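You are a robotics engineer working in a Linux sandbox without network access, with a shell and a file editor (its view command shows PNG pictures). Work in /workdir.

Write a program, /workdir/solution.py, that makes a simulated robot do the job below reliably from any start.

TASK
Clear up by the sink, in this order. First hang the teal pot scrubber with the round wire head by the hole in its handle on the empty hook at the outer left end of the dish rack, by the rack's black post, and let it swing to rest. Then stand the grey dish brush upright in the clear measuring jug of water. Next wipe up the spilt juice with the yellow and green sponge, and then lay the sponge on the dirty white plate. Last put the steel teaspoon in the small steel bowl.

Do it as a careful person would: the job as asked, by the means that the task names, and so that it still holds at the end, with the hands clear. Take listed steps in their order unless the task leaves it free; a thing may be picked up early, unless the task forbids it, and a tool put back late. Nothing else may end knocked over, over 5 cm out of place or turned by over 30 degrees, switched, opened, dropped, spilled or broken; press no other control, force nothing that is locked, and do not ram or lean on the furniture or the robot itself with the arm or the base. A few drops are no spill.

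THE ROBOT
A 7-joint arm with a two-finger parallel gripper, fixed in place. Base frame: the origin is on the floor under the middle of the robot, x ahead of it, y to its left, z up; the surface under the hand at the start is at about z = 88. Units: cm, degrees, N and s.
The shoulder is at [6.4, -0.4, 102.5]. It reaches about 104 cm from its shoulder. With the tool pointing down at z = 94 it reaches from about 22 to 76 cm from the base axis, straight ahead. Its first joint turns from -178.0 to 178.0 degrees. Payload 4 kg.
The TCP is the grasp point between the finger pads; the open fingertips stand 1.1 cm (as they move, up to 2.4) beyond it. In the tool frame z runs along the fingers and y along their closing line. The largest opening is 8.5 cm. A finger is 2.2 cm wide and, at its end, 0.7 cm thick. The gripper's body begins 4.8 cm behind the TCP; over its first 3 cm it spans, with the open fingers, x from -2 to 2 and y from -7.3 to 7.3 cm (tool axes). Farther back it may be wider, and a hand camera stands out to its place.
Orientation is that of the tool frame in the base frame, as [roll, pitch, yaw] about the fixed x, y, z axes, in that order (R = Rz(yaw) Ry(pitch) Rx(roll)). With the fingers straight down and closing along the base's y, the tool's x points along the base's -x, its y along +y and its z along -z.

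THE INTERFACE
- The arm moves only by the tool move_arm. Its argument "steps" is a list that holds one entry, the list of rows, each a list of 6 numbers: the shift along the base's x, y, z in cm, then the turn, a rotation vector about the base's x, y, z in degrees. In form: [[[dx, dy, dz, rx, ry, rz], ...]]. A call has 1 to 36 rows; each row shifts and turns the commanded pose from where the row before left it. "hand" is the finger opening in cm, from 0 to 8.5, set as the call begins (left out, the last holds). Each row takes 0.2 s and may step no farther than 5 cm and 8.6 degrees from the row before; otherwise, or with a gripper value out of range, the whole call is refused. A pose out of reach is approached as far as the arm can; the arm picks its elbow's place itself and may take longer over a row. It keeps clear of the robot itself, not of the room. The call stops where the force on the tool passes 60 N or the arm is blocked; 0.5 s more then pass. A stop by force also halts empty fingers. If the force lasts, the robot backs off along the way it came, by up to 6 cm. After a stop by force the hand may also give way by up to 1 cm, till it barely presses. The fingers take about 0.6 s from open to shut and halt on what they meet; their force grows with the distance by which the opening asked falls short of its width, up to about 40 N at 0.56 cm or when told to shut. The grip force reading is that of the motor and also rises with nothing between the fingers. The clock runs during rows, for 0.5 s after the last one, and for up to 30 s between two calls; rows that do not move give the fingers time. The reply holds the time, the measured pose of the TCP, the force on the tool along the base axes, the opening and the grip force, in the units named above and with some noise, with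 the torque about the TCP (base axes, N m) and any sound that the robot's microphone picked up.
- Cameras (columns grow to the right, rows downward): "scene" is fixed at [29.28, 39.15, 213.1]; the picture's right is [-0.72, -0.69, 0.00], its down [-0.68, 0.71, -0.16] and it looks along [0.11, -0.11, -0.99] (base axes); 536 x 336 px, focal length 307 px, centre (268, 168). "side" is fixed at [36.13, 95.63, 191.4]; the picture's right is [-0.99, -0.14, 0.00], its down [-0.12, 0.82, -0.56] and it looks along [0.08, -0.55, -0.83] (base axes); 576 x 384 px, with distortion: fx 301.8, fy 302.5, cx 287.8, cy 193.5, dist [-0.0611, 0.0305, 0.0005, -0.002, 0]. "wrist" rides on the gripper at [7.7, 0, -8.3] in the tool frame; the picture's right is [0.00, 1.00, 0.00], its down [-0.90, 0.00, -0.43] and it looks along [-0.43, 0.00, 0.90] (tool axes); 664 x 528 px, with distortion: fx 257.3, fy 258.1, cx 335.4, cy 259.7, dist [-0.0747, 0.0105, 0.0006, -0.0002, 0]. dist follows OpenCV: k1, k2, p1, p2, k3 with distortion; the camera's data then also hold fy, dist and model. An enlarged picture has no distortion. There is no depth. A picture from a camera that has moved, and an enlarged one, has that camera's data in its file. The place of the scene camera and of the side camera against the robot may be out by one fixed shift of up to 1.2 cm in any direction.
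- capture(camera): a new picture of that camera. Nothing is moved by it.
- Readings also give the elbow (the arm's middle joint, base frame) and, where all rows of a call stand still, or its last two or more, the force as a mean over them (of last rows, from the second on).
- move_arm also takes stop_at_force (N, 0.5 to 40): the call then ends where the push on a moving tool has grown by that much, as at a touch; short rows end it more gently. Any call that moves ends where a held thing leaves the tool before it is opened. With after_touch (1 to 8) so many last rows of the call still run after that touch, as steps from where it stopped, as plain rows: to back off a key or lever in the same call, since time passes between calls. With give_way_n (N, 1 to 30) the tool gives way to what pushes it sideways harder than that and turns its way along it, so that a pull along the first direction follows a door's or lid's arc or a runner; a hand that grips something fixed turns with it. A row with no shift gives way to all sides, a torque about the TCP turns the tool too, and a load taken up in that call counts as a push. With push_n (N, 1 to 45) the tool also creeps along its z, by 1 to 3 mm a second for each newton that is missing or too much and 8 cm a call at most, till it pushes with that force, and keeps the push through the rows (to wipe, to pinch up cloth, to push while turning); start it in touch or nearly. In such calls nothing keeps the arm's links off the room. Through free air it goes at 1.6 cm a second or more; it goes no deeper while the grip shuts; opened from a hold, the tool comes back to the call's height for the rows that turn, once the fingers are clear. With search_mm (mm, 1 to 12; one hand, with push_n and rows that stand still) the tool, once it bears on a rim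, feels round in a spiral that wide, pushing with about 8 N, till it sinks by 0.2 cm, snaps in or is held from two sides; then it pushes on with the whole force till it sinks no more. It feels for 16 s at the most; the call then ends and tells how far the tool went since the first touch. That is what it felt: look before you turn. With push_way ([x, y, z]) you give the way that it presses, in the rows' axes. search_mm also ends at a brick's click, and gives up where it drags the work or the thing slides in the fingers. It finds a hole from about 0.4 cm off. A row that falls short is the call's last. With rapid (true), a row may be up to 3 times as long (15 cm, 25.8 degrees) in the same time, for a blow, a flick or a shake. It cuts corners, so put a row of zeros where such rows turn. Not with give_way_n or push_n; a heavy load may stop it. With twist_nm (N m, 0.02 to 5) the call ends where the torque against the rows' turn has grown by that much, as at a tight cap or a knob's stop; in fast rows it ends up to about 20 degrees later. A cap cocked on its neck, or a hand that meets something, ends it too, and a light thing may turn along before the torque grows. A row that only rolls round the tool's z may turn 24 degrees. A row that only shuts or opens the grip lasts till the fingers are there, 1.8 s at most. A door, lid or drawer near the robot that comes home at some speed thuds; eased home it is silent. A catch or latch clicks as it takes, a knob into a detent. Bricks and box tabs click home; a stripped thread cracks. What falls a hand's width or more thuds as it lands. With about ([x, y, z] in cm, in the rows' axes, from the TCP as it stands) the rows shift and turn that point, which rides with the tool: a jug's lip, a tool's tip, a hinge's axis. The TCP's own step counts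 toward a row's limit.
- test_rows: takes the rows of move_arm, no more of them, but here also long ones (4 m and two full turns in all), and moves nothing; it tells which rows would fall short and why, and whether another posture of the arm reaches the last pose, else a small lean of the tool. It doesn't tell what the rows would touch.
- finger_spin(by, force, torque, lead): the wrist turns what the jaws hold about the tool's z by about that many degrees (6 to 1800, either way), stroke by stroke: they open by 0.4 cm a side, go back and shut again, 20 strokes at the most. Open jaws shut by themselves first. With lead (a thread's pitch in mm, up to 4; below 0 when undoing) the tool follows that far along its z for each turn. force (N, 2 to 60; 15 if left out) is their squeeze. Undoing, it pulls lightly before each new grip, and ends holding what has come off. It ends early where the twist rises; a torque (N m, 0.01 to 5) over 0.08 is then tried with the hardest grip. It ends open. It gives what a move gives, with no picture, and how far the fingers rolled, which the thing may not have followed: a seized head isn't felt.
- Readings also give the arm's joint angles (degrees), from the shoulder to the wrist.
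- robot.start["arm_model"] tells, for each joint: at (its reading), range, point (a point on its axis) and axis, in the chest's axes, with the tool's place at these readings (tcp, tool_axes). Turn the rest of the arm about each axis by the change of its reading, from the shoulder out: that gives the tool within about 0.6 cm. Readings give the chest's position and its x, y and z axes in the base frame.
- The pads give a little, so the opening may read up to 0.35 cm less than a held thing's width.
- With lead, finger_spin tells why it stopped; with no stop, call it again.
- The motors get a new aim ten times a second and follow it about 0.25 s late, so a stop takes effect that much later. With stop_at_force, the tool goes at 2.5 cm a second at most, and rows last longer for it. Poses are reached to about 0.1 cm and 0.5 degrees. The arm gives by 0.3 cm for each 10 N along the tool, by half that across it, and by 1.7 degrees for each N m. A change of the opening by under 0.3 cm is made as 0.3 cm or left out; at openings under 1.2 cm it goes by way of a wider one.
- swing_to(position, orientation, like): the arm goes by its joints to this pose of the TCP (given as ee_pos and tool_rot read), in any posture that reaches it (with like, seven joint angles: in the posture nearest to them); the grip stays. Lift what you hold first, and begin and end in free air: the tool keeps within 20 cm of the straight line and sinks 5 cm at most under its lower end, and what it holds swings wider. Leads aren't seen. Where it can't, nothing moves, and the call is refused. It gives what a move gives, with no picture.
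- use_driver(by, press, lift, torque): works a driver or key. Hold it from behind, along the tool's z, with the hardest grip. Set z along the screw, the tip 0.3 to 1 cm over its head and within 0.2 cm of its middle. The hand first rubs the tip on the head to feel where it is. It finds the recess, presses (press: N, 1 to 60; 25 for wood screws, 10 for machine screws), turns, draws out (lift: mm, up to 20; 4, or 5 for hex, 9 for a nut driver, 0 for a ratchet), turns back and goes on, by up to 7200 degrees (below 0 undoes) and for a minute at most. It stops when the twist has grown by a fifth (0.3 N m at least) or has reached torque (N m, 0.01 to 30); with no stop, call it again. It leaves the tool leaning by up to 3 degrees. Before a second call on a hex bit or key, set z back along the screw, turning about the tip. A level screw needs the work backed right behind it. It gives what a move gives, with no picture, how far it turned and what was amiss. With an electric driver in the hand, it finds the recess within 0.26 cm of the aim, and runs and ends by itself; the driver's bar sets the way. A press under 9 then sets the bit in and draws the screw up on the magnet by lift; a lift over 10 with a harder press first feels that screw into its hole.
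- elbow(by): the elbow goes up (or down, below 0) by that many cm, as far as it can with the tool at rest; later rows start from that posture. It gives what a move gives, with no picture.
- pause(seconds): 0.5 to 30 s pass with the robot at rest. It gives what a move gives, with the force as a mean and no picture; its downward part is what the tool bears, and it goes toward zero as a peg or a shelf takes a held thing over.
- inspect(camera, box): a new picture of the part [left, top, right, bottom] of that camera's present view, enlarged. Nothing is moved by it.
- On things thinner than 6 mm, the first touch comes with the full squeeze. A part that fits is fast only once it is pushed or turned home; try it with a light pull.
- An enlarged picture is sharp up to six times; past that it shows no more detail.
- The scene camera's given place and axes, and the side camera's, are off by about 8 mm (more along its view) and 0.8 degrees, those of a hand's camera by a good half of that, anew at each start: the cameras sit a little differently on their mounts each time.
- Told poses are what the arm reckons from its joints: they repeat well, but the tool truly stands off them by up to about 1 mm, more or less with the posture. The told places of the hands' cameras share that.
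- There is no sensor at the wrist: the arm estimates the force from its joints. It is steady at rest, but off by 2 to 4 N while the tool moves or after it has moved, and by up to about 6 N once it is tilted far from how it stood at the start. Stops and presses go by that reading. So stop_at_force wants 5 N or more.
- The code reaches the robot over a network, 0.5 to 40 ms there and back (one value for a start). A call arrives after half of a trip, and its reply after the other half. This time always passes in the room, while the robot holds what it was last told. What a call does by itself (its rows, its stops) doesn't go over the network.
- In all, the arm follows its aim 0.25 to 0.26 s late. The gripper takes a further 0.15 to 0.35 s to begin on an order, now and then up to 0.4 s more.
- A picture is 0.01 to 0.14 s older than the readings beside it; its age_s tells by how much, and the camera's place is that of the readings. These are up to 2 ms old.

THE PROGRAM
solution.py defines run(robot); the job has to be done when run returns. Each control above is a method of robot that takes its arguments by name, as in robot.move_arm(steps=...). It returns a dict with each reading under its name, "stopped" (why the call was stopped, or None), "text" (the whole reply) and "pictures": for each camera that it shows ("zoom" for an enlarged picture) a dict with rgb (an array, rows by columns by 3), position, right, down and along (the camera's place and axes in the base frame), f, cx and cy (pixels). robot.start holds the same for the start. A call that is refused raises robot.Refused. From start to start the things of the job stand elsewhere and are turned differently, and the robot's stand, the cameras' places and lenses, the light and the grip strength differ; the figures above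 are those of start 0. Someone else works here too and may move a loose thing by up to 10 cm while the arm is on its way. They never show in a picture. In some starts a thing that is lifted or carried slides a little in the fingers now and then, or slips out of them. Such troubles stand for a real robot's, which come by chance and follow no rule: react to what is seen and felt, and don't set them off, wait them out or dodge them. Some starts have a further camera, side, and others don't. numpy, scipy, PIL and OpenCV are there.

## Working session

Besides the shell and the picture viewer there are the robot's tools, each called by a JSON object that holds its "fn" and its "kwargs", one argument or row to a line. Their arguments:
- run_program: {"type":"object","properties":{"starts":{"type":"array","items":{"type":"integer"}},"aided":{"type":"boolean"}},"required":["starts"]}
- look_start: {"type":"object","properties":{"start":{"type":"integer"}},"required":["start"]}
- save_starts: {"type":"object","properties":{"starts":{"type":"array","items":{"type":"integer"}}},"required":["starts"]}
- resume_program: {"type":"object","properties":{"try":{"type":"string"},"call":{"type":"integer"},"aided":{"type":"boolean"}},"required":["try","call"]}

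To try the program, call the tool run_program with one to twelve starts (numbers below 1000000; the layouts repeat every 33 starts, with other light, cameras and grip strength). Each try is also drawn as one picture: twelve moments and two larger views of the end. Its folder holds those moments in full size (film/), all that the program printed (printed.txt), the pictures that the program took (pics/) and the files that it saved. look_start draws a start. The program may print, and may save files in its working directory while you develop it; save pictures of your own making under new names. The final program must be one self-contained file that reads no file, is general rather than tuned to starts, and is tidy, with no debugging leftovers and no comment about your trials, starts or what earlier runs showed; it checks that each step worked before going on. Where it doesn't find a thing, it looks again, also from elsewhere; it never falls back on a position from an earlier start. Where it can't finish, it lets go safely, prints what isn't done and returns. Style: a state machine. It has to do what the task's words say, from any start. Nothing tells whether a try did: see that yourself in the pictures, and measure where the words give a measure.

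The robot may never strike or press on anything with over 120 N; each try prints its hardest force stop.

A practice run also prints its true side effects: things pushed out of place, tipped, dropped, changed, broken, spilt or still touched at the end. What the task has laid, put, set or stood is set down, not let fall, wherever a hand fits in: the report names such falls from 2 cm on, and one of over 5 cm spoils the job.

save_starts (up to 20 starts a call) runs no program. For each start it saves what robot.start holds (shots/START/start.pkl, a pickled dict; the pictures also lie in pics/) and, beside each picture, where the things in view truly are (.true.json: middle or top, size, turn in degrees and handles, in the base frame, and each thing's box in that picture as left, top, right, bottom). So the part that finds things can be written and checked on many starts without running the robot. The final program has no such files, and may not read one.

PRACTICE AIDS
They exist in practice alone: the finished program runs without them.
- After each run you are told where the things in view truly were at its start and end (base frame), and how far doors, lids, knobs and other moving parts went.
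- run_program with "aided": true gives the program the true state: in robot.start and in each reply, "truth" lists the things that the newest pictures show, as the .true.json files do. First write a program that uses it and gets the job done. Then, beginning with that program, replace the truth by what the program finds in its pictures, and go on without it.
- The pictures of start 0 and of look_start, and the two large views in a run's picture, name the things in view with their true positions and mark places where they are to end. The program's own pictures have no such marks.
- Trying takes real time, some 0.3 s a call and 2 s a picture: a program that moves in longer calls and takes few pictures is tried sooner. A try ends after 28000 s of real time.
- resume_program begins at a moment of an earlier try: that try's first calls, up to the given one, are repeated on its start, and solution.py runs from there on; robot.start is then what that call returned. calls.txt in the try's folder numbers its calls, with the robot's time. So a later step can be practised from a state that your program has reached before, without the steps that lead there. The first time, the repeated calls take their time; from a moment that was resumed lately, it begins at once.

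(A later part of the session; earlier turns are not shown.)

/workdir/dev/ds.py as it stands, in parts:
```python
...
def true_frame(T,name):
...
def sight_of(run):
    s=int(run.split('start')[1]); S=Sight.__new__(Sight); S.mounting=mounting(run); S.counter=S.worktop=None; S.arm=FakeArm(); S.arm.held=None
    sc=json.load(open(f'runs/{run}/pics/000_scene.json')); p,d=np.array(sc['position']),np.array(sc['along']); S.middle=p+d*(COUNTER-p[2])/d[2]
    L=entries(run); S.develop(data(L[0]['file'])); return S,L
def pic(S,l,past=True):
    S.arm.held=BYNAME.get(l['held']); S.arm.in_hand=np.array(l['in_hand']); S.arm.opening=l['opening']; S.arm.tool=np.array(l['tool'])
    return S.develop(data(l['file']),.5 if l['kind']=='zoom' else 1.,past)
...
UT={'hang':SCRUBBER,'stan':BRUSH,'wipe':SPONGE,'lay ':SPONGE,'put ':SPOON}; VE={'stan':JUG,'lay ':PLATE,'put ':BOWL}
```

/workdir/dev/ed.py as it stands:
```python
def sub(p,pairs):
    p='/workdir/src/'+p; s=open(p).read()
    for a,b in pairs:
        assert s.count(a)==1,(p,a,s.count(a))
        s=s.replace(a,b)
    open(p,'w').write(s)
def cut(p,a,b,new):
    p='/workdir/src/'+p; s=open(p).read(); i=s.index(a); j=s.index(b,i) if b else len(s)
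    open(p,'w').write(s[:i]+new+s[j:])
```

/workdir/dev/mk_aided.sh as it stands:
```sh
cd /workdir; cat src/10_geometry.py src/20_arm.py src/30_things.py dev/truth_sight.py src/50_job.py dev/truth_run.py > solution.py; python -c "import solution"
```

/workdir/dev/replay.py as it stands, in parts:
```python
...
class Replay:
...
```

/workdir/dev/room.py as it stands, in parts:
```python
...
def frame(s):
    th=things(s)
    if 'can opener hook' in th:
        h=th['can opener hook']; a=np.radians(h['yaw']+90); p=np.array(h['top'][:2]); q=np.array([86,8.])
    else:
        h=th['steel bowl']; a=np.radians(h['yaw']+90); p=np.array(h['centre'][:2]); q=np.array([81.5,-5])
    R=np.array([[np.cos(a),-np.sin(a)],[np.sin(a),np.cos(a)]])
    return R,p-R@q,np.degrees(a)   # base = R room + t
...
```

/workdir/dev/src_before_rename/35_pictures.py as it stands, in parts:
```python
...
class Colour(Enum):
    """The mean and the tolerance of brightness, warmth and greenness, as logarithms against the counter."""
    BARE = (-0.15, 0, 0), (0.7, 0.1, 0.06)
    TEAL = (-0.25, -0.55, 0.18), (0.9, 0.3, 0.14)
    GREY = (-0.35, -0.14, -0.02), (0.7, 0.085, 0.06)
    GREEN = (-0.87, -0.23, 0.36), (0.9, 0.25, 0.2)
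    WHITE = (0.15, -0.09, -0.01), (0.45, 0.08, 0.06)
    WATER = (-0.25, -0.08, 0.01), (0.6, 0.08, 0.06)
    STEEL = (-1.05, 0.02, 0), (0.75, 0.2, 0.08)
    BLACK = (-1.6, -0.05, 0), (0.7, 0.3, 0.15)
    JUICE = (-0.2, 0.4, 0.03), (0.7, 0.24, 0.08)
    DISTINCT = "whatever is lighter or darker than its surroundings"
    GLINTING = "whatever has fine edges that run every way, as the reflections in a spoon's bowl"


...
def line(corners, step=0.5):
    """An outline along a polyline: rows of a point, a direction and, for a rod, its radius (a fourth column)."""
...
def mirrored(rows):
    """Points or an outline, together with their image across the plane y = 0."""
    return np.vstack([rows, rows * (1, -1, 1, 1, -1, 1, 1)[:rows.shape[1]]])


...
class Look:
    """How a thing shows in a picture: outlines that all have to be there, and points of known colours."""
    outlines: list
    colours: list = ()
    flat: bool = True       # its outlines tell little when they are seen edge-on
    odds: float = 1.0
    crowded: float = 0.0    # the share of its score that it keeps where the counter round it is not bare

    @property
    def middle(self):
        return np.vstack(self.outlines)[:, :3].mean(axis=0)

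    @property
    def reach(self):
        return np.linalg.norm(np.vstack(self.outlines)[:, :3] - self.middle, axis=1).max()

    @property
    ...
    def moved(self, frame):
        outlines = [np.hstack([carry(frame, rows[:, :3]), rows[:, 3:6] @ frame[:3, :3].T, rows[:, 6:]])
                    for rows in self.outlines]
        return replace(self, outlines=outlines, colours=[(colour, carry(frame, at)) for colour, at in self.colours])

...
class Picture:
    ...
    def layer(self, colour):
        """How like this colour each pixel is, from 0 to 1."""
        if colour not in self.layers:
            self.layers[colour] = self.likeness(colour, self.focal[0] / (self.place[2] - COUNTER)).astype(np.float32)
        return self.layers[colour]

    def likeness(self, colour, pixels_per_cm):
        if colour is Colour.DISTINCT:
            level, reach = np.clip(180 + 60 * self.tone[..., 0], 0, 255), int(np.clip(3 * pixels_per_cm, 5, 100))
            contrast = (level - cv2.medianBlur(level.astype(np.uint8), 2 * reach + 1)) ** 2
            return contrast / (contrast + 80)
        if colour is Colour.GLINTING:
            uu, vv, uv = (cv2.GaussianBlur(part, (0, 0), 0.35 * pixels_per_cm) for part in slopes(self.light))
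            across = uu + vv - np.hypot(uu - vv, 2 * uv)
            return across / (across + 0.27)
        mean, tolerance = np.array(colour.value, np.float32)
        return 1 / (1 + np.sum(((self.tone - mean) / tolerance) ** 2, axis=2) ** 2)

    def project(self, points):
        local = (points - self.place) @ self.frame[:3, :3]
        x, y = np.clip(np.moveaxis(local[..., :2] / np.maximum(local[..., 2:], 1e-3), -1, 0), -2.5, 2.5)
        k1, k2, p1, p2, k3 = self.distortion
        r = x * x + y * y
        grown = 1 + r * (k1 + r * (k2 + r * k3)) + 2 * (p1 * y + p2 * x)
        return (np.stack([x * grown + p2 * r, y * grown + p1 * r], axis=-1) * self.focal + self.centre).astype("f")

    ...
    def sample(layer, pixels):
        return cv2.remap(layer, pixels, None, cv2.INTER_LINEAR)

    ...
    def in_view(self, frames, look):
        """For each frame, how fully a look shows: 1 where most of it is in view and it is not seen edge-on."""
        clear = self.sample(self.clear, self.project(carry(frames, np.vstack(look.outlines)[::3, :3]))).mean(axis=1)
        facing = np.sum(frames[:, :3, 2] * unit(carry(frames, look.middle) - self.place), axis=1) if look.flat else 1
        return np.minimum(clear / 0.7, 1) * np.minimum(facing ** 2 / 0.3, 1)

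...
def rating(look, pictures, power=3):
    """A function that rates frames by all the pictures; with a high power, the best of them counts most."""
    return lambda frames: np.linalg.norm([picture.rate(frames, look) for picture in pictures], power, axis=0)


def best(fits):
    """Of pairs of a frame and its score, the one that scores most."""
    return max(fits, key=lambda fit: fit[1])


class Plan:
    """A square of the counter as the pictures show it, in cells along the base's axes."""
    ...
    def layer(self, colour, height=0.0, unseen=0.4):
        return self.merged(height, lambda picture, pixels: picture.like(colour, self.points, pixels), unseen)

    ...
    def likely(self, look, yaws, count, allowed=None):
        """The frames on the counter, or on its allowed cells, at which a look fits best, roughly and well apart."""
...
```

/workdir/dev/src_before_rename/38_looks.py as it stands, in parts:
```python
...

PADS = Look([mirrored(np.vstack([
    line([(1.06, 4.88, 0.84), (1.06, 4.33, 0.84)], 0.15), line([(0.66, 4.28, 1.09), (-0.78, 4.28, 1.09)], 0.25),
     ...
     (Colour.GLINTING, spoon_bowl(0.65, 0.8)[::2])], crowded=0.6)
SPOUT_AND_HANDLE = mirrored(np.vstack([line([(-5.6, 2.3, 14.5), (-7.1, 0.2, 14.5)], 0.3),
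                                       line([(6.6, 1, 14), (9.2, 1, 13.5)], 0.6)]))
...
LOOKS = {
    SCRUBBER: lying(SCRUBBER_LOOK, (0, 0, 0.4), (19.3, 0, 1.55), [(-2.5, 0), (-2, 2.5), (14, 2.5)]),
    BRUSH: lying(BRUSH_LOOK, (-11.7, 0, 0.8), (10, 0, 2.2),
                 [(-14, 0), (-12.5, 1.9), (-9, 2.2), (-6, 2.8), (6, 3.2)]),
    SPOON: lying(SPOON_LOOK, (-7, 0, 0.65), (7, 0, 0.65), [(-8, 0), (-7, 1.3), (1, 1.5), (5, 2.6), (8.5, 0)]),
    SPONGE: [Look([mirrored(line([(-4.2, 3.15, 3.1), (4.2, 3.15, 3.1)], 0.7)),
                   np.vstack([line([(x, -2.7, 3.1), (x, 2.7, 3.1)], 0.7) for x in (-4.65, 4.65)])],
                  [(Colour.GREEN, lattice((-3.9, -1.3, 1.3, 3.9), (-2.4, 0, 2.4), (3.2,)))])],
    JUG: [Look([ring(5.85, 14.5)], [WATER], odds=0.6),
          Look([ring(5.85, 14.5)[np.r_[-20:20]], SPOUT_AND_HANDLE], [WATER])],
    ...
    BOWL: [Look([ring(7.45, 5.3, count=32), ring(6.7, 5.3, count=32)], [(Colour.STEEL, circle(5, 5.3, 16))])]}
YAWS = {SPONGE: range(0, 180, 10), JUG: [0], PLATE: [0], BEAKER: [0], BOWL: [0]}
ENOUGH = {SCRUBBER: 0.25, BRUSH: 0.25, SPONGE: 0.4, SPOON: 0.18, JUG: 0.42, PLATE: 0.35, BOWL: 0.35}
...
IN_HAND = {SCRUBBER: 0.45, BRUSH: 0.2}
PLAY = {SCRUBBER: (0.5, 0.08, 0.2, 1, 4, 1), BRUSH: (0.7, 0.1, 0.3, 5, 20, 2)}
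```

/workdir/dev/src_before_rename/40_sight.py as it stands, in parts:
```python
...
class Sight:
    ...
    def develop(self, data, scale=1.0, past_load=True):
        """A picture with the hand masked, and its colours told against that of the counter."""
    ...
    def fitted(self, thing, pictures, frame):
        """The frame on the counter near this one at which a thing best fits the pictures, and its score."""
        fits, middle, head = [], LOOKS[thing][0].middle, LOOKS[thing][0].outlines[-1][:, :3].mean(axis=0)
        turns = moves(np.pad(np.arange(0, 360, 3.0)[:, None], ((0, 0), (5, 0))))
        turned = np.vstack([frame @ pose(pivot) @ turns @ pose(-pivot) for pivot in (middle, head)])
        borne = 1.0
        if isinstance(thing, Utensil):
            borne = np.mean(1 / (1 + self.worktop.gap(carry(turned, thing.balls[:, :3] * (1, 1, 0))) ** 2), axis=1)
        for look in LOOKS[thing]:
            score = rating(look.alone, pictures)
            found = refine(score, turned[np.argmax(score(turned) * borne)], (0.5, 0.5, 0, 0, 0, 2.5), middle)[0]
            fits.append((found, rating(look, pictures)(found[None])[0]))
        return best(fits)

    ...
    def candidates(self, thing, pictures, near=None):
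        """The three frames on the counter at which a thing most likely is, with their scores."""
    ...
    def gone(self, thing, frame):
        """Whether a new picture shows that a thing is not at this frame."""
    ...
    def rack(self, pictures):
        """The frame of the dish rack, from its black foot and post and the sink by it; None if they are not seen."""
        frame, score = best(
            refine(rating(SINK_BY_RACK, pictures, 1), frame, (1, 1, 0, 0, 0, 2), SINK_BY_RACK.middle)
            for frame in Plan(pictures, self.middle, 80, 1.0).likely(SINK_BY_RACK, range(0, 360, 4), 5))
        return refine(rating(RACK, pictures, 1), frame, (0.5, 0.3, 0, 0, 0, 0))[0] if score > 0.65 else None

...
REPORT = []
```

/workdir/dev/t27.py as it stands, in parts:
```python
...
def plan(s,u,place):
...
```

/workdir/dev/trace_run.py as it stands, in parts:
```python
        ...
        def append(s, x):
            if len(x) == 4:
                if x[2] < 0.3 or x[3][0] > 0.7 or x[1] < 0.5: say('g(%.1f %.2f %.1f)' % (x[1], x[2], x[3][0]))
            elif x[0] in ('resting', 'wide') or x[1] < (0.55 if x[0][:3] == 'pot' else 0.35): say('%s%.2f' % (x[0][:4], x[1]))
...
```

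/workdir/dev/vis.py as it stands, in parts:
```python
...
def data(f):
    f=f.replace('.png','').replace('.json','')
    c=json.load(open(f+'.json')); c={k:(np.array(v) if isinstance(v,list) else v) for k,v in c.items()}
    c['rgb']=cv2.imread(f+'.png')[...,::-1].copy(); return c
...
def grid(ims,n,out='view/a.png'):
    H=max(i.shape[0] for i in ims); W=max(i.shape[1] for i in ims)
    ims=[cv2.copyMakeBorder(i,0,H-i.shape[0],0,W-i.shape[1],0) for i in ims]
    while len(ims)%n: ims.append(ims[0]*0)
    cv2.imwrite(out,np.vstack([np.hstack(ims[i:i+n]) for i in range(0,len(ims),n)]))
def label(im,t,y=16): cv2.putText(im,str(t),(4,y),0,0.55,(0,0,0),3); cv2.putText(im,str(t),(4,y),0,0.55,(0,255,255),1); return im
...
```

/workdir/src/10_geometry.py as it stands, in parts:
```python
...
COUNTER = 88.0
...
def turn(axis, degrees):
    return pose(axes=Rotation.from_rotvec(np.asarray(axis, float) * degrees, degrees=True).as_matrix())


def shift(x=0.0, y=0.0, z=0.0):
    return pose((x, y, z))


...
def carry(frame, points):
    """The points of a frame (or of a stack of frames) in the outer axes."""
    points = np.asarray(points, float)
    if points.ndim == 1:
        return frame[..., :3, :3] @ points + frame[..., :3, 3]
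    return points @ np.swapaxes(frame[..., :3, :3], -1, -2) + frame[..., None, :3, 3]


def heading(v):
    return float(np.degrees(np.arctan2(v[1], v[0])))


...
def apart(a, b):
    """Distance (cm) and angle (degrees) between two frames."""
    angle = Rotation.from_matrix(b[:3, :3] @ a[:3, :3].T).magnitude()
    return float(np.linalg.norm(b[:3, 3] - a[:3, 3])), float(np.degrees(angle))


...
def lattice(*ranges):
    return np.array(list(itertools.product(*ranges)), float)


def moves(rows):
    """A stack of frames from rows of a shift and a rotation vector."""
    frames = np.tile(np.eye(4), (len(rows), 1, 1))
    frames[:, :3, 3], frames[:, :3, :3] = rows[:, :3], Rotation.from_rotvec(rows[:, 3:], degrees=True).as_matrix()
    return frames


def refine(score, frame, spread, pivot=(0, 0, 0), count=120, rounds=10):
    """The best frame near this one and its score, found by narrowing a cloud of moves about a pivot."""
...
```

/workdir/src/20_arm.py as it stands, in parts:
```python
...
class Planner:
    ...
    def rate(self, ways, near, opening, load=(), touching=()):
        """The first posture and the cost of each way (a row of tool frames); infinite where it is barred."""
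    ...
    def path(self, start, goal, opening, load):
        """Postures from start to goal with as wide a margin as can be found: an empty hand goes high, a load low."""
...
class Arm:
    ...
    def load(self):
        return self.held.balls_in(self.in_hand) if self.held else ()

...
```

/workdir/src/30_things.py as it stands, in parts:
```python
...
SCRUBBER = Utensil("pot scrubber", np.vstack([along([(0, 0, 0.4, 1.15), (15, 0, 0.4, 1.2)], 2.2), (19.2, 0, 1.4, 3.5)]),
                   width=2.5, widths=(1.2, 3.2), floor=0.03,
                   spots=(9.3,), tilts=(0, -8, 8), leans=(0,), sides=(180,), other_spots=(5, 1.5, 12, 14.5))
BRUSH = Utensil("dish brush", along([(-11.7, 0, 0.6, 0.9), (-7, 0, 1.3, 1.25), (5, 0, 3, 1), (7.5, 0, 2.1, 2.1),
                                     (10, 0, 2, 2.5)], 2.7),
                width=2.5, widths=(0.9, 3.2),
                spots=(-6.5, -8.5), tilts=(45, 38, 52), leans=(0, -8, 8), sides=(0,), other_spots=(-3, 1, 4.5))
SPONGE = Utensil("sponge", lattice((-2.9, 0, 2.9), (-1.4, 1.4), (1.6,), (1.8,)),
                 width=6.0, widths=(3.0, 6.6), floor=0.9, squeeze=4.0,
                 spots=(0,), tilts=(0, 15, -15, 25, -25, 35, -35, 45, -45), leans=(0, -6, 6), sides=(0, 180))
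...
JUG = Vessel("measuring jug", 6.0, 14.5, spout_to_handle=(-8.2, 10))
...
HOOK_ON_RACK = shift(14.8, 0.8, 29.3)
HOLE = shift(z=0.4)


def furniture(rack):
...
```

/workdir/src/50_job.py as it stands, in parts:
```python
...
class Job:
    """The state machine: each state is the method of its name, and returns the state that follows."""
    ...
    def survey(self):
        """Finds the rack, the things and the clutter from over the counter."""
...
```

View /workdir/view/a.png

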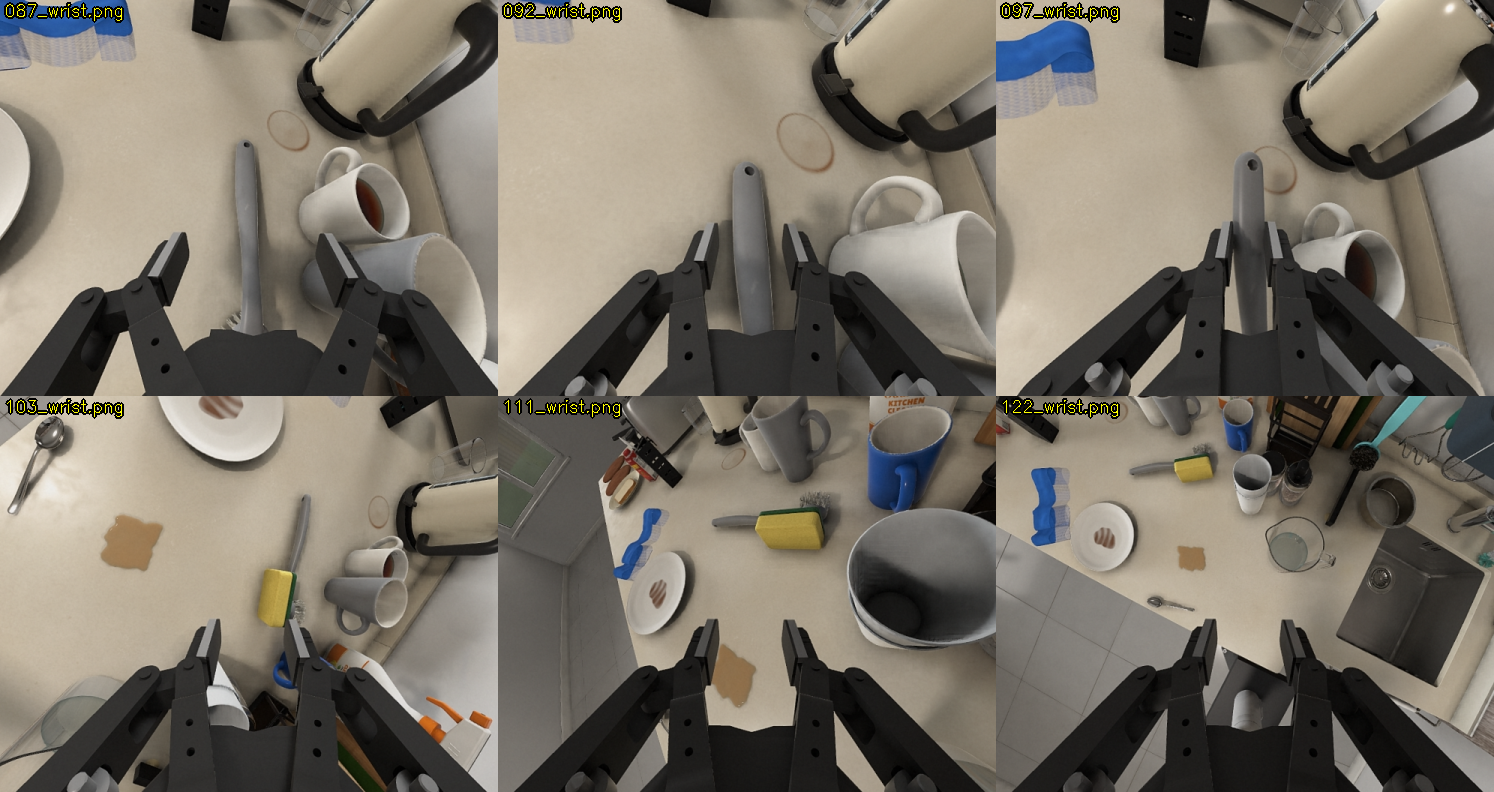

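```bash
cd /workdir/dev; sed -n 125,258p ../src/40_sight.py; ls ../runs | tr '\n' ' ' | cut -c1-3000; ls ../runs/*/log2.json | wc -l
```

```text
        if isinstance(thing, Utensil):
            borne = np.mean(1 / (1 + self.worktop.gap(carry(turned, thing.balls[:, :3] * (1, 1, 0))) ** 2), axis=1)
        for look in LOOKS[thing]:
            score = rating(look.alone, pictures)
            found = refine(score, turned[np.argmax(score(turned) * borne)], (0.5, 0.5, 0, 0, 0, 2.5), middle)[0]
            fits.append((found, rating(look, pictures)(found[None])[0]))
        return best(fits)

    def exposed(self, thing, plan, pictures):
        """The cells of a plan on which a thing can lie, and which no other thing hides in all the pictures."""
        others = {name: obstacle for name, obstacle in self.arm.planner.obstacles.items() if name != thing.name}
        known = Several([obstacle for name, obstacle in others.items() if name not in ("clutter", PLATE.name)])
        rays = np.array([(picture.place - plan.points) / (picture.place[2] - COUNTER) for picture in pictures])
        seen = known.gap(plan.points + 2.5 * rays) > 1
        for height in (7, 11, 15):
            seen &= Several(others.values()).gap(plan.points + height * rays) > 0
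        return seen.any(axis=0) & (self.worktop.gap(plan.points) < 1) & (others["wall"].gap(plan.points) > 11)

    def candidates(self, thing, pictures, near=None):
        """The three frames on the counter at which a thing most likely is, with their scores."""
        look = LOOKS[thing][0]
        plan = Plan(pictures, self.middle, 60) if near is None else Plan(pictures, near[:2, 3], 24)

        def merit(fit):
            return fit[1] if near is None else fit[1] / (1 + (apart(fit[0], near)[0] / 25) ** 2)

        allowed = self.exposed(thing, plan, pictures) if isinstance(thing, Utensil) else None
        rough = [refine(rating(look, pictures), frame, (0.6, 0.6, 0, 0, 0, 4), look.middle, 80, 5)
                 for frame in plan.likely(look, YAWS.get(thing, range(0, 360, 6)), 6, allowed)]
        fits = [self.fitted(thing, pictures, frame) for frame, _ in sorted(rough, key=merit)[-3:]]
        return sorted(fits, key=merit, reverse=True)

    def locate(self, thing, pictures):
        """The frame of a thing that may be anywhere on the counter; None unless the pictures show it plainly."""
        frame, score = self.candidates(thing, pictures)[0]
        return frame if score > PLAIN[thing] else None

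    def search(self, thing, near=None):
        """The frame of a thing as it is seen from here, with a closer look at doubtful places; None if it is not."""
        look = LOOKS[thing][0]
        for frame, score in self.candidates(thing, [self.picture()], near):
            if ENOUGH[thing] / 3 < score < PLAIN[thing]:
                frame, score = self.fitted(thing, [self.enlarged(carry(frame, look.middle), look.reach + 3)], frame)
            if score > ENOUGH[thing]:
                flipped = thing is SPONGE and near is not None and frame[:3, 0] @ near[:3, 0] < 0
                return frame @ turn(Z, 180) if flipped else frame
        return None

    def gone(self, thing, frame):
        """Whether a new picture shows that a thing is not at this frame."""
        picture, looks = self.picture(), [look.alone for look in LOOKS[thing]]
        found, score = best(refine(rating(look, [picture]), frame, (0.4, 0.4, 0, 0, 0, 2), look.middle)
                            for look in looks)
        seen = picture.in_view(frame[None], looks[0])[0]
        REPORT.append((thing.name, seen, score, apart(found, frame)))
        return seen > 0.6 and (score < 0.6 * ENOUGH[thing] * seen or apart(found, frame)[0] > 1.5)

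    def rack(self, pictures):
        """The frame of the dish rack, from its black foot and post and the sink by it; None if they are not seen."""
        frame, score = best(
            refine(rating(SINK_BY_RACK, pictures, 1), frame, (1, 1, 0, 0, 0, 2), SINK_BY_RACK.middle)
            for frame in Plan(pictures, self.middle, 80, 1.0).likely(SINK_BY_RACK, range(0, 360, 4), 5))
        return refine(rating(RACK, pictures, 1), frame, (0.5, 0.3, 0, 0, 0, 0))[0] if score > 0.65 else None

    @staticmethod
    def stains(plan):
        """The masks of the patches in a plan that have the juice's colour."""
        labels, count = ndimage.label(ndimage.binary_opening(plan.layer(Colour.JUICE, unseen=0) > 0.35))
        return [labels == label + 1 for label in range(count)]

    def spill(self, pictures):
        """The points of the largest patch of juice with bare counter all round it; None if there is none."""
        plan = Plan(pictures, self.middle, 60)
        bare, patches = plan.layer(Colour.BARE) * (self.worktop.gap(plan.points) <= 0), []
        for stain in self.stains(plan):
            border = ndimage.binary_dilation(stain, iterations=5) & ~ndimage.binary_dilation(stain, iterations=2)
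            if 8 < stain.sum() * plan.cell ** 2 < 200 and np.median(bare[border]) > 0.5:
                patches.append(plan.points[stain])
        return max(patches, key=len, default=None)

    def traces(self, spill):
        """The points of a spill and its surroundings that are not seen to be clean; None if there are none."""
        picture = self.picture()
        plan = Plan([picture], spill.mean(axis=0), 11, 0.25)
        hidden = spill[picture.sample(picture.clear, picture.project(spill[None]))[0] < 0.5]
        patches = [plan.points[stain] for stain in self.stains(plan) if stain.sum() * plan.cell ** 2 > 0.7]
        return np.vstack([*patches, hidden]) if patches or len(hidden) > len(spill) / 5 else None

    # ------------------------------------------------------------ things off the counter

    @staticmethod
    def hook(pictures, guess):
        """The frame of the empty hook's tip; None if it is not seen near the guess."""
        frame = refine(rating(HOOK, pictures, 1), guess, (1.3, 0.8, 0.5, 0, 0, 0), count=4000, rounds=6)[0]
        frame, score = refine(rating(HOOK, pictures, 1), frame, (0.1, 0.05, 0.05, 0, 0, 0))
        return frame if score > 0.56 * len(pictures) else None

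    def hold(self, utensil, in_hand):
        """A held thing's frame on the tool, as it has slid or even swung round between the pads."""
        picture, pads = self.picture(past_load=False), Z * (fingertip(self.arm.opening) - 1)

        def fit(look, guesses):
            score = rating(look, [picture])
            guess = guesses[np.argmax(score(picture.tool @ guesses))]
            return refine(score, picture.tool @ guess, PLAY[utensil], carry(inverse(guess), pads), 500, 14)

        frame, score = best(fit(look.alone, in_hand[None]) for look in LOOKS[utensil])
        REPORT.append((utensil.name, score))
        if score < IN_HAND[utensil]:
            swung = np.array([pose(pads) @ turn(Y, angle) @ pose(-pads) @ in_hand @ shift(slide)
                              for angle, slide in lattice(range(-90, 91, 3), np.arange(-3, 3.1, 0.5))])
            other, more = best(fit(replace(look.alone, flat=False), swung) for look in LOOKS[utensil])
            REPORT.append(('wide', more))
            frame = other if more > score else frame
        return inverse(picture.tool) @ frame

    def hanging(self, hook):
        """The frame of the scrubber on the hook; None if it is not seen there."""
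        frame, score = refine(rating(SCRUBBER_LOOK, [self.picture()]), on_hook(hook, 1.3, -1.25, 0),
                              (0.2, 0.2, 0.3, 15, 6, 6), HOLE[:3, 3], 400)
        REPORT.append(('hanging', score))
        return frame if score > ENOUGH[SCRUBBER] else None

    def resting(self, utensil, vessel, place):
        """The frame of a thing in or on the vessel at this place; None if it is not seen there."""
        picture = self.picture()
        place = self.fitted(vessel, [picture], place)[0]
        look, frames = LOOKS[utensil][0].alone, place @ resting_frames(utensil)
        score = rating(look, [picture])
        frame, score = best(refine(score, frames[index], (0.4, 0.4, 0.3, 10, 3, 3), look.middle)
                            for index in np.argsort(-score(frames))[:5])
        REPORT.append(('resting', score))
        return frame if score > AT_REST[utensil] else None
REPORT = []
003_start0 004_start0 005_start0 006_start0 007_start0 008_start0 009_start0 010_start0 011_start0 012_start0 012_start20 012_start4 013_start4 014_start0 015_start0 015_start16 015_start17 015_start18 015_start8 016_start0 016_start16 016_start17 017_start0 017_start4 017_start6 018_start11 018_start15 018_start18 018_start19 018_start2 018_start20 018_start24 018_start26 018_start29 018_start31 018_start7 018_start9 019_start8 020_start8 021_start15 021_start26 022_start20 023_start0 023_start1 023_start3 024_start0 025_start10 025_start12 025_start13 025_start14 025_start3 025_start5 026_start13 026_start21 026_start5 027_start13 027_start21 027_start5 028_start13 028_start22 028_start23 028_start25 028_start27 028_start28 028_start30 028_start32 028_start5 029_start12 029_start18 029_start25 029_start29 029_start30 029_start45 029_start51 029_start58 029_start62 029_start63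 029_start91 029_start95 030_start25 030_start29 030_start45 030_start58 030_start63 030_start95 032_start34 032_start53 033_start100 033_start101 033_start102 033_start103 033_start104 033_start105 033_start106 033_start107 033_start108 033_start109 033_start110 033_start111 034_start104 034_start105 034_start107 035_start105 036_start112 036_start113 036_start114 036_start115 036_start116 036_start117 036_start118 036_start119 036_start120 036_start121 036_start122 036_start123 037_start124 037_start125 037_start126 037_start127 037_start128 037_start129 037_start130 037_start131 037_start132 037_start133 037_start134 037_start135 038_start126 039_start126 040_start126 041_start126 042_start126 043_start126 044_start126 045_start126 046_start126 047_start136 047_start137 047_start138 047_start139 047_start140 047_start141 047_start142 047_start143 047_start144 047_start145 047_start146 047_start147 048_start148 048_start149 048_start150 048_start151 048_start152 048_start153 048_start154 048_start155 048_start156 048_start157 048_start158 048_start159 049_start148 
77
```

```bash
cd /workdir/dev; cat > t72.py <<'EOF'
# pictures of the tipped sponge in 158
from replay import *
run='048_start158'
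R=Replay(run); R.job=job=Job(R); S=job.sight
job.survey()
n=lambda f:int(os.path.basename(f).split('_')[0])
fs=sorted((f for f in glob.glob(f'runs/{run}/pics/*wrist.png') if 700<=n(f)),key=n)
print(len(fs))
c=np.array([52.7,-60.4,91.3]); out=[]; seen=[]
job.arm.reading=dict(job.arm.reading,grip_width=8.5)
for f in fs:
    d=data(f)
    if any(np.linalg.norm(d['position']-q)<6 for q in seen): continue
    p=S.develop(d); u,v=p.project(c)
    if not(40<u<620 and 40<v<480) or p.sample(p.clear,p.project(c[None,None]))[0,0]<.5: continue
    seen.append(d['position']); out.append(f)
print(len(out)); json.dump(out,open('dev/tipped.json','w'))
ims=[]
for f in out[:32]:
    p=S.develop(data(f)); u,v=p.project(c); im=cv2.imread(f); r=int(9*257/np.linalg.norm(p.place-c))
    im=cv2.getRectSubPix(im,(2*r,2*r),(float(u),float(v))); ims.append(label(cv2.resize(im,(190,190)),n(f)))
grid(ims,8)
p=S.develop(data(out[0])); 
for f in out[:32:3]:
    p=S.develop(data(f)); u,v=p.project(c).astype(int); t=p.tone[v-25:v+25,u-25:u+25].reshape(-1,3); y=t[t[:,1]>0.5]
    if len(y): print(n(f),np.percentile(y,[10,50,90],axis=0).T.round(2).tolist())
EOF
export OMP_NUM_THREADS=1 OPENBLAS_NUM_THREADS=1; python t72.py
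```

```text
6 007_wrist.png wrist [0.  0.2]
9 011_wrist.png wrist [0.1 0.3]
12 015_wrist.png wrist [0.1 0.3]
305
29
707 [[-0.48, -0.29, -0.14], [0.6, 0.65, 0.68], [0.21, 0.23, 0.24]]
727 [[-0.3, -0.18, -0.12], [0.61, 0.65, 0.69], [0.22, 0.23, 0.24]]
741 [[-0.42, -0.25, -0.17], [0.6, 0.65, 0.69], [0.21, 0.23, 0.24]]
778 [[-0.47, -0.39, -0.31], [0.59, 0.63, 0.67], [0.21, 0.22, 0.24]]
799 [[-0.29, -0.22, -0.19], [0.58, 0.62, 0.64], [0.21, 0.22, 0.23]]
918 [[-0.41, -0.25, -0.16], [0.62, 0.67, 0.7], [0.22, 0.23, 0.24]]
1156 [[-0.54, -0.33, -0.18], [0.57, 0.66, 0.69], [0.21, 0.23, 0.24]]
1438 [[-0.41, -0.25, -0.19], [0.59, 0.64, 0.67], [0.21, 0.23, 0.24]]
1544 [[-0.64, -0.43, -0.34], [0.59, 0.64, 0.68], [0.21, 0.23, 0.24]]
1733 [[-0.35, -0.19, -0.1], [0.61, 0.66, 0.69], [0.22, 0.23, 0.24]]
```

View /workdir/view/a.png

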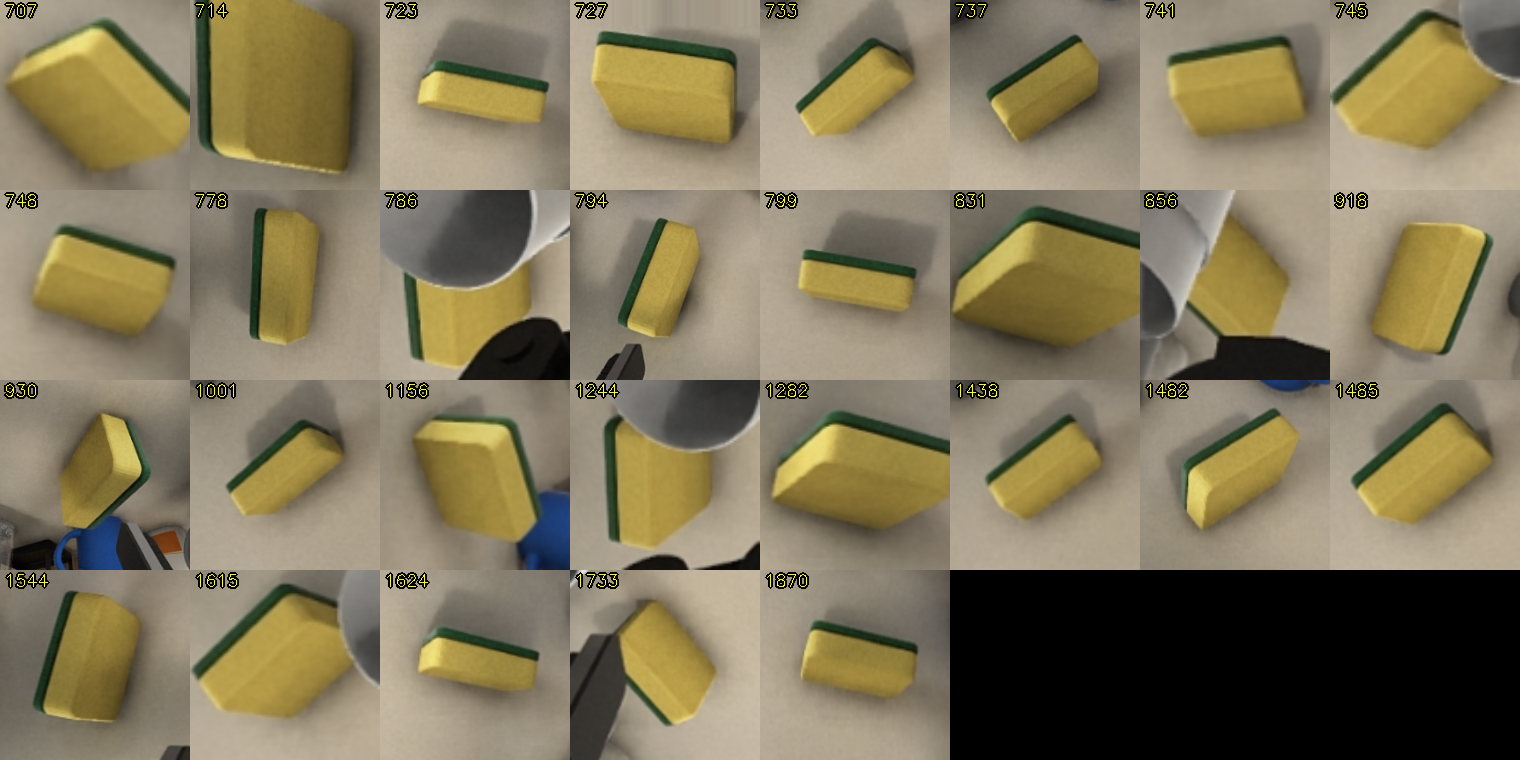

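```bash
cd /workdir/dev; rm -rf src_before_rename; cp -r ../src src_v3; python - <<'EOF'
from ed import sub,cut
sub('35_pictures.py', [
 ("    WHITE = (0.15", "    YELLOW = (-0.25, 0.64, 0.22), (0.9, 0.25, 0.12)\n    WHITE = (0.15"),
 ("    GLINTING = ", "    SPONGY = \"yellow or green\"\n    GLINTING = "),
 ("        if colour is Colour.GLINTING:", "        if colour is Colour.SPONGY:\n            return np.maximum(self.layer(Colour.YELLOW), self.layer(Colour.GREEN))\n        if colour is Colour.GLINTING:"),
 ("    crowded: float = 0.0    # the share of its score that it keeps where the counter round it is not bare\n",
  "    crowded: float = 0.0    # the share of its score that it keeps where the counter round it is not bare\n    tipped: bool = False\n"),
])
cut('38_looks.py', "    SPONGE: [Look([mirrored(line([(-4.2", "    JUG: [Look", """    SPONGE: [sponge_face(Colour.GREEN, 1), sponge_face(Colour.YELLOW, 0.8), SPONGE_EDGE.moved(ON_EDGE)],
""")
sub('38_looks.py', [
 ("PADS = Look(", '''def sponge_face(colour, odds):
    return Look([mirrored(line([(-4.2, 3.15, 3.1), (4.2, 3.15, 3.1)], 0.7)),
                 np.vstack([line([(x, -2.7, 3.1), (x, 2.7, 3.1)], 0.7) for x in (-4.65, 4.65)])],
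                [(colour, lattice((-3.9, -1.3, 1.3, 3.9), (-2.4, 0, 2.4), (3.2,)))], odds=odds)


PADS = Look('''),
 ("SPOUT_AND_HANDLE = ", '''SPONGE_EDGE = Look(
    [line([(-4.2, 3.15, 2.45), (4.2, 3.15, 2.45)], 0.7),
     np.vstack([line([(-4.2, 3.1, z), (4.2, 3.1, z)], 0.7) for z in (0, 3.2)]
               + [line([(x, 2.9, 0.3), (x, 2.9, 2.9)], 0.4) for x in (-4.65, 4.65)])],
    [(Colour.YELLOW, lattice((-3.6, 0, 3.6), (3.15,), (0.6, 1.8))), (Colour.GREEN, lattice((-3, 0, 3), (3.15,), (2.8,))),
     (Colour.SPONGY, lattice((-3.6, 0, 3.6), (-2.4, -1), (0.4, 2.8)))], flat=False, tipped=True)
SPOUT_AND_HANDLE = '''),
 ("YAWS = {SPONGE: range(0, 180, 10), ", "YAWS = {SPONGE: range(0, 360, 10), "),
])
sub('30_things.py', [("HOLE = shift(z=0.4)\n", "HOLE = shift(z=0.4)\nON_EDGE = shift(z=3.15) @ turn(X, 90)\n")])
sub('40_sight.py', [
 ("        fits, middle, head = [], LOOKS", "        frame = shift(*frame[:2, 3], COUNTER) @ turn(Z, heading(frame[:3, 0]))\n        fits, middle, head = [], LOOKS"),
 ("            fits.append((found, rating(look, pictures)(found[None])[0]))", "            fits.append((found @ ON_EDGE if look.tipped else found, rating(look, pictures)(found[None])[0]))"),
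 ("        look = LOOKS[thing][0]\n        plan = Plan(pictures, self.middle, 60) if near", "        plan = Plan(pictures, self.middle, 60) if near"),
 ("                 for frame in plan.likely(look, YAWS", "                 for look in unlike(thing) for frame in plan.likely(look, YAWS"),
])
sub('38_looks.py', [("PLAY = {SCRUBBER: (0.5, 0.08, 0.2, 1, 4, 1), BRUSH: (0.7, 0.1, 0.3, 5, 20, 2)}\n", '''PLAY = {SCRUBBER: (0.5, 0.08, 0.2, 1, 4, 1), BRUSH: (0.7, 0.1, 0.3, 5, 20, 2)}


def unlike(thing):
    """Those looks of a thing that differ too much to be found by way of one another."""
    return LOOKS[thing] if thing is SPONGE else LOOKS[thing][:1]
''')])
EOF
cat > t73.py <<'EOF'
from replay import *
run='048_start158'
R=Replay(run); R.job=job=Job(R); S=job.sight
job.survey()
c=np.array([52.7,-60.4,91.3]); near=job.places[SPONGE]
for f in json.load(open('dev/tipped.json')):
    p=S.develop(data(f)); t=time.time()
    F,sc=S.candidates(SPONGE,[p],near)[0]
    others=[]
    for look in LOOKS[SPONGE]:
        fr=Plan([p],near[:2,3],24).likely(look,range(0,360,10),3)
        others.append(max(refine(rating(look,[p]),g,(.6,.6,0,0,0,4),look.middle)[1] for g in fr))
    print(os.path.basename(f),'tipped' if F[2,2]<.5 else 'FLAT',round(sc,2),(carry(F,(0,0,1.6))-c).round(1),round(heading(F[:3,0])),np.round(others,2))
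EOF
export OMP_NUM_THREADS=1 OPENBLAS_NUM_THREADS=1; python t73.py
```

```text
6 007_wrist.png wrist [0.  0.2]
9 011_wrist.png wrist [0.1 0.3]
12 015_wrist.png wrist [0.1 0.3]
707_wrist.png tipped 0.5 [-0.3 -0.4 -0.1] 35 [0.11 0.33 0.5 ]
714_wrist.png tipped 0.59 [-0.3 -0.6 -0.1] 35 [0.18 0.46 0.59]
723_wrist.png tipped 0.64 [-0.2 -0.2 -0.1] 35 [0.18 0.18 0.64]
727_wrist.png tipped 0.66 [-0.3 -0.5 -0.1] 35 [0.23 0.45 0.66]
733_wrist.png tipped 0.61 [-0.3 -0.4 -0.1] 35 [0.17 0.23 0.61]
737_wrist.png tipped 0.61 [-0.1 -0.3 -0.1] 35 [0.21 0.33 0.61]
741_wrist.png tipped 0.56 [-0.2 -0.8 -0.1] 37 [0.2  0.55 0.56]
745_wrist.png tipped 0.34 [ 0.1 -0.8 -0.1] 35 [0.13 0.32 0.34]
748_wrist.png tipped 0.55 [-0.1 -0.6 -0.1] 35 [0.19 0.52 0.55]
778_wrist.png tipped 0.64 [-0.3 -0.1 -0.1] 35 [0.23 0.26 0.64]
786_wrist.png FLAT 0.36 [ 3.1  2.1 -1.7] 127 [0.27 0.37 0.23]
794_wrist.png tipped 0.62 [-0.2 -0.2 -0.1] 35 [0.14 0.19 0.62]
799_wrist.png tipped 0.73 [-0.1 -0.2 -0.1] 35 [0.17 0.18 0.73]
831_wrist.png tipped 0.53 [-0.4 -0.5 -0.1] 35 [0.29 0.18 0.52]
856_wrist.png FLAT 0.29 [-1.3  1.1 -1.7] 157 [0.13 0.29 0.05]
918_wrist.png tipped 0.64 [ 0.  -0.4 -0.1] 35 [0.18 0.41 0.64]
930_wrist.png tipped 0.42 [-0.3 -0.4 -0.1] 35 [0.06 0.18 0.42]
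1001_wrist.png tipped 0.6 [-0.2 -0.3 -0.1] 35 [0.16 0.22 0.6 ]
1156_wrist.png tipped 0.39 [-0.2 -0.4 -0.1] 35 [0.08 0.26 0.39]
1244_wrist.png FLAT 0.48 [ 2.3  0.6 -1.7] -147 [0.24 0.48 0.41]
1282_wrist.png tipped 0.57 [-0.4 -0.4 -0.1] 35 [0.15 0.23 0.57]
1438_wrist.png tipped 0.61 [-0.1 -0.5 -0.1] 35 [0.25 0.41 0.61]
1482_wrist.png tipped 0.58 [-0.2 -0.3 -0.1] 35 [0.16 0.26 0.58]
1485_wrist.png tipped 0.65 [-0.3 -0.5 -0.1] 35 [0.25 0.35 0.65]
1544_wrist.png tipped 0.6 [-0.2 -0.6 -0.1] 36 [0.18 0.48 0.6 ]
1615_wrist.png tipped 0.5 [ 0.  -0.5 -0.1] 36 [0.17 0.33 0.5 ]
1624_wrist.png tipped 0.61 [-0.1 -0.3 -0.1] 36 [0.13 0.18 0.61]
1733_wrist.png tipped 0.42 [-0.1 -0.3 -0.1] 36 [0.13 0.4  0.42]
1870_wrist.png tipped 0.58 [ 0.1 -0.3 -0.1] 37 [0.21 0.32 0.58]
```

```bash
cd /workdir/dev; cat > t74.py <<'EOF'
# flat sponge pictures: what do the three looks score?
from ds import *
runs=sorted(os.path.basename(os.path.dirname(f)) for f in glob.glob('runs/*/log2.json')); runs=[r for r in runs if r[:3] in('033','036','047')][int(sys.argv[1])::2]
for run in runs:
    S,L=sight_of(run); out=[]
    for l in L:
        if l['kind']!='wrist' or l['held'] or 'sponge' not in l['truth'] or l['step'][:4] not in('hang','stan','wipe'): continue
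        if not('survey' in l['stack'] or 'search' in l['stack'] or 'is_in_vessel' in l['stack']): continue
        T=true_frame(l['truth'],'sponge'); p=pic(S,l); sc=[]
        for look in LOOKS[SPONGE]:
            fr=Plan([p],S.middle,60).likely(look,range(0,360,10),2)
            sc.append(best(refine(rating(look,[p]),g,(.6,.6,0,0,0,4),look.middle) for g in fr))
        if max(sc[1][1],sc[2][1])>min(0.38,max(0.3,sc[0][1]-.1)): out.append('%d:%.2f/%.2f/%.2f(%.0f)'%(l['call'],sc[0][1],sc[1][1],sc[2][1],apart(best(sc[1:])[0],T)[0]))
        else: out.append('.')
    print(run,' '.join(out),flush=True)
EOF
export OMP_NUM_THREADS=1 OPENBLAS_NUM_THREADS=1; python t74.py 0 > /tmp/a0 2>&1 & python t74.py 1 > /tmp/a1 2>&1; wait; cat /tmp/a0 /tmp/a1
```

```text
036_start112 . . . . . . . . .
036_start114 . . . . . . .
036_start116 . . . . . . .
036_start118 . . . . . . .
036_start120 . . . . . . . .
036_start122 . . . . . . .
047_start136 . . . . . . . . .
047_start138 . . . . . . . .
047_start140 . . . . . . . . .
047_start142 . . . . . . . . .
047_start144 . . . . . . . . .
047_start146 . . . . . . .
036_start113 . . . . . . . . . . .
036_start115 . . . . . . .
036_start117 . . . . . . . .
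036_start119 . . . . . . . . .
036_start121 . . . . . . .
036_start123 . . . . . . .
047_start137 . . . . . . . . .
047_start139 . . . . . . .
047_start141 . . . . . . . .
047_start143 . . . . . . . . .
047_start145 . . . . . . .
047_start147 . . . . . . .
```

```bash
cd /workdir/dev; python - <<'EOF'
from ed import sub,cut
cut('40_sight.py','    def gone(self','    def rack(self','''    def gone(self, thing, frame):
        """Whether a new picture shows that a thing is not at this frame, or that it is farther along its own axis."""
        picture, looks = self.picture(), [look.alone for look in LOOKS[thing] if not look.tipped]
        slid, fits = frame @ moves(lattice(np.arange(-10, 10.1, 0.4), (-0.6, 0, 0.6), *[(0,)] * 3, (-5, 0, 5))), []
        for look in looks:
            score = rating(look, [picture])
            fits += [refine(score, guess, (0.4, 0.4, 0, 0, 0, 2), look.middle)
                     for guess in (frame, slid[np.argmax(score(slid))])]
        found, score = best(fits)
        seen = picture.in_view(frame[None], looks[0])[0]
        REPORT.append((thing.name, seen, score, apart(found, frame)))
        return seen > 0.6 and (score < 0.6 * ENOUGH[thing] * seen or apart(found, frame)[0] > 1.5)

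''')
EOF
cat > t75.py <<'EOF'
# gone: score here, best score slid, truth
from ds import *
runs=sorted(os.path.basename(os.path.dirname(f)) for f in glob.glob('runs/*/log2.json'))[int(sys.argv[1])::2]
rows=[]
for run in runs:
    try: S,L=sight_of(run)
    except Exception as e: continue
    for l in L:
        if l['stack'][0]!='gone' and 'gone' not in l['stack']: continue
        thing=UT[l['step'][:4]] if 'pick' in l['stack'] else VE[l['step'][:4]]
        if l['places'].get(thing.name) is None: continue
        F=np.array(l['places'][thing.name]); p=pic(S,l); looks=[k.alone for k in LOOKS[thing] if not k.tipped]
        slid=F@moves(lattice(np.arange(-10,10.1,.4),(-.6,0,.6),*[(0,)]*3,(-5,0,5)))
        a=best(refine(rating(k,[p]),F,(.4,.4,0,0,0,2),k.middle) for k in looks)
        b=best(refine(rating(k,[p]),slid[np.argmax(p.rate(slid,k))],(.4,.4,0,0,0,2),k.middle) for k in looks)
        T=true_frame(l['truth'],thing.name)
        rows.append((run,l['call'],thing.name,float(p.in_view(F[None],looks[0])[0]),a[1],apart(a[0],F)[0],b[1],apart(b[0],F)[0],-1 if T is None else apart(T,F)[0]))
pickle.dump(rows,open(f'/tmp/g{sys.argv[1]}.pkl','wb'))
EOF
export OMP_NUM_THREADS=1 OPENBLAS_NUM_THREADS=1; python t75.py 0 & python t75.py 1; wait; python - <<'EOF'
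import pickle,numpy as np
R=pickle.load(open('/tmp/g0.pkl','rb'))+pickle.load(open('/tmp/g1.pkl','rb'))
for name in sorted({r[2] for r in R}):
    A=[r for r in R if r[2]==name]; still=[r for r in A if 0<=r[8]<1.3]
    print(name,len(A),len(still),'score/seen pct',np.percentile([r[4]/max(r[3],.01) for r in still],[0,2,10,50]).round(2))
    for r in A:
        if r[8]>=1.3 or r[8]<0 and r[4]<.3 or r[5]>1.5 or (r[7]>1.5 and r[6]>.8*r[4]): print('   ',r[0],r[1],np.round(r[3:],2))
EOF
```

```text
dish brush 162 161 score/seen pct [0.32 0.35 0.43 0.46]
    034_start107 77 [1.   0.25 0.8  0.53 7.04 7.32]
    036_start117 141 [1.   0.46 0.48 0.4  3.22 0.78]
    045_start126 197 [1.   0.33 0.52 0.31 3.32 0.83]
    045_start126 217 [1.   0.36 0.58 0.32 3.75 0.91]
    045_start126 310 [0.91 0.36 0.63 0.37 1.68 0.32]
    047_start142 114 [1.   0.35 0.54 0.37 4.82 0.24]
    025_start13 85 [1.   0.46 0.15 0.42 3.74 0.54]
    034_start105 140 [1.   0.45 0.11 0.39 3.65 0.25]
    038_start126 86 [1.   0.42 0.5  0.35 3.   0.79]
measuring jug 57 56 score/seen pct [0.28 0.41 0.45 0.52]
    045_start126 236 [0.8  0.05 0.97 0.05 0.96 7.85]
plate 57 56 score/seen pct [0.28 0.39 0.41 0.49]
    034_start105 197 [0.8  0.1  0.62 0.38 3.67 3.56]
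pot scrubber 82 72 score/seen pct [0.57 0.59 0.69 0.74]
    028_start25 36 [1.   0.3  8.82 0.03 8.82 7.64]
    030_start25 36 [ 1.    0.15  6.24  0.09 10.19  5.5 ]
    034_start104 42 [1.   0.02 0.49 0.04 9.17 5.02]
    045_start126 88 [ 1.    0.49  0.07  0.49  0.07 21.56]
    045_start126 129 [ 1.    0.61  0.12  0.61  0.12 21.56]
    045_start126 145 [ 1.    0.6   0.06  0.6   0.06 21.57]
    047_start140 40 [1.   0.61 5.43 0.82 5.3  5.39]
    047_start144 39 [ 1.    0.07  4.67  0.27 11.39 10.43]
    028_start5 37 [1.   0.13 3.28 0.39 5.83 5.46]
    032_start53 37 [1.   0.02 0.54 0.04 9.44 4.45]
sponge 58 58 score/seen pct [0.29 0.33 0.43 0.63]
    027_start21 150 [0.13 0.04 0.94 0.14 8.17 0.67]
    028_start23 129 [0.1  0.04 1.15 0.1  8.21 0.86]
    036_start122 135 [0.15 0.06 1.02 0.14 8.22 0.74]
steel bowl 59 58 score/seen pct [0.01 0.02 0.12 0.47]
    023_start3 166 [0.   0.   2.   0.07 9.77 0.16]
    023_start3 183 [0.   0.   1.36 0.07 9.53 0.11]
    023_start3 201 [0.   0.   6.44 0.05 9.36 0.24]
    028_start22 191 [ 0.    0.07 10.08  0.03  8.69  0.19]
    028_start32 173 [0.03 0.   0.26 0.01 6.12 0.22]
    032_start34 273 [0.08 0.03 0.59 0.03 2.42 0.74]
    036_start117 242 [0.   0.07 9.82 0.   1.94 1.01]
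    036_start119 197 [0.   0.   1.09 0.06 9.48 0.7 ]
    036_start121 187 [ 0.02  0.04 10.14  0.    1.56  0.59]
    047_start140 197 [0.   0.   9.76 0.   8.08 0.82]
    047_start142 255 [0.   0.   1.76 0.07 9.51 0.79]
    023_start1 186 [0.01 0.01 8.33 0.04 8.22 0.5 ]
    025_start3 174 [ 0.    0.    1.61  0.02 10.66  0.22]
    047_start139 197 [ 0.    0.    1.7   0.08 10.42  0.87]
    047_start141 203 [0.45 0.34 1.44 0.25 1.08 1.64]
teaspoon 66 65 score/seen pct [0.18 0.21 0.26 0.38]
    030_start58 180 [0.93 0.1  3.28 0.09 1.58 5.37]
```

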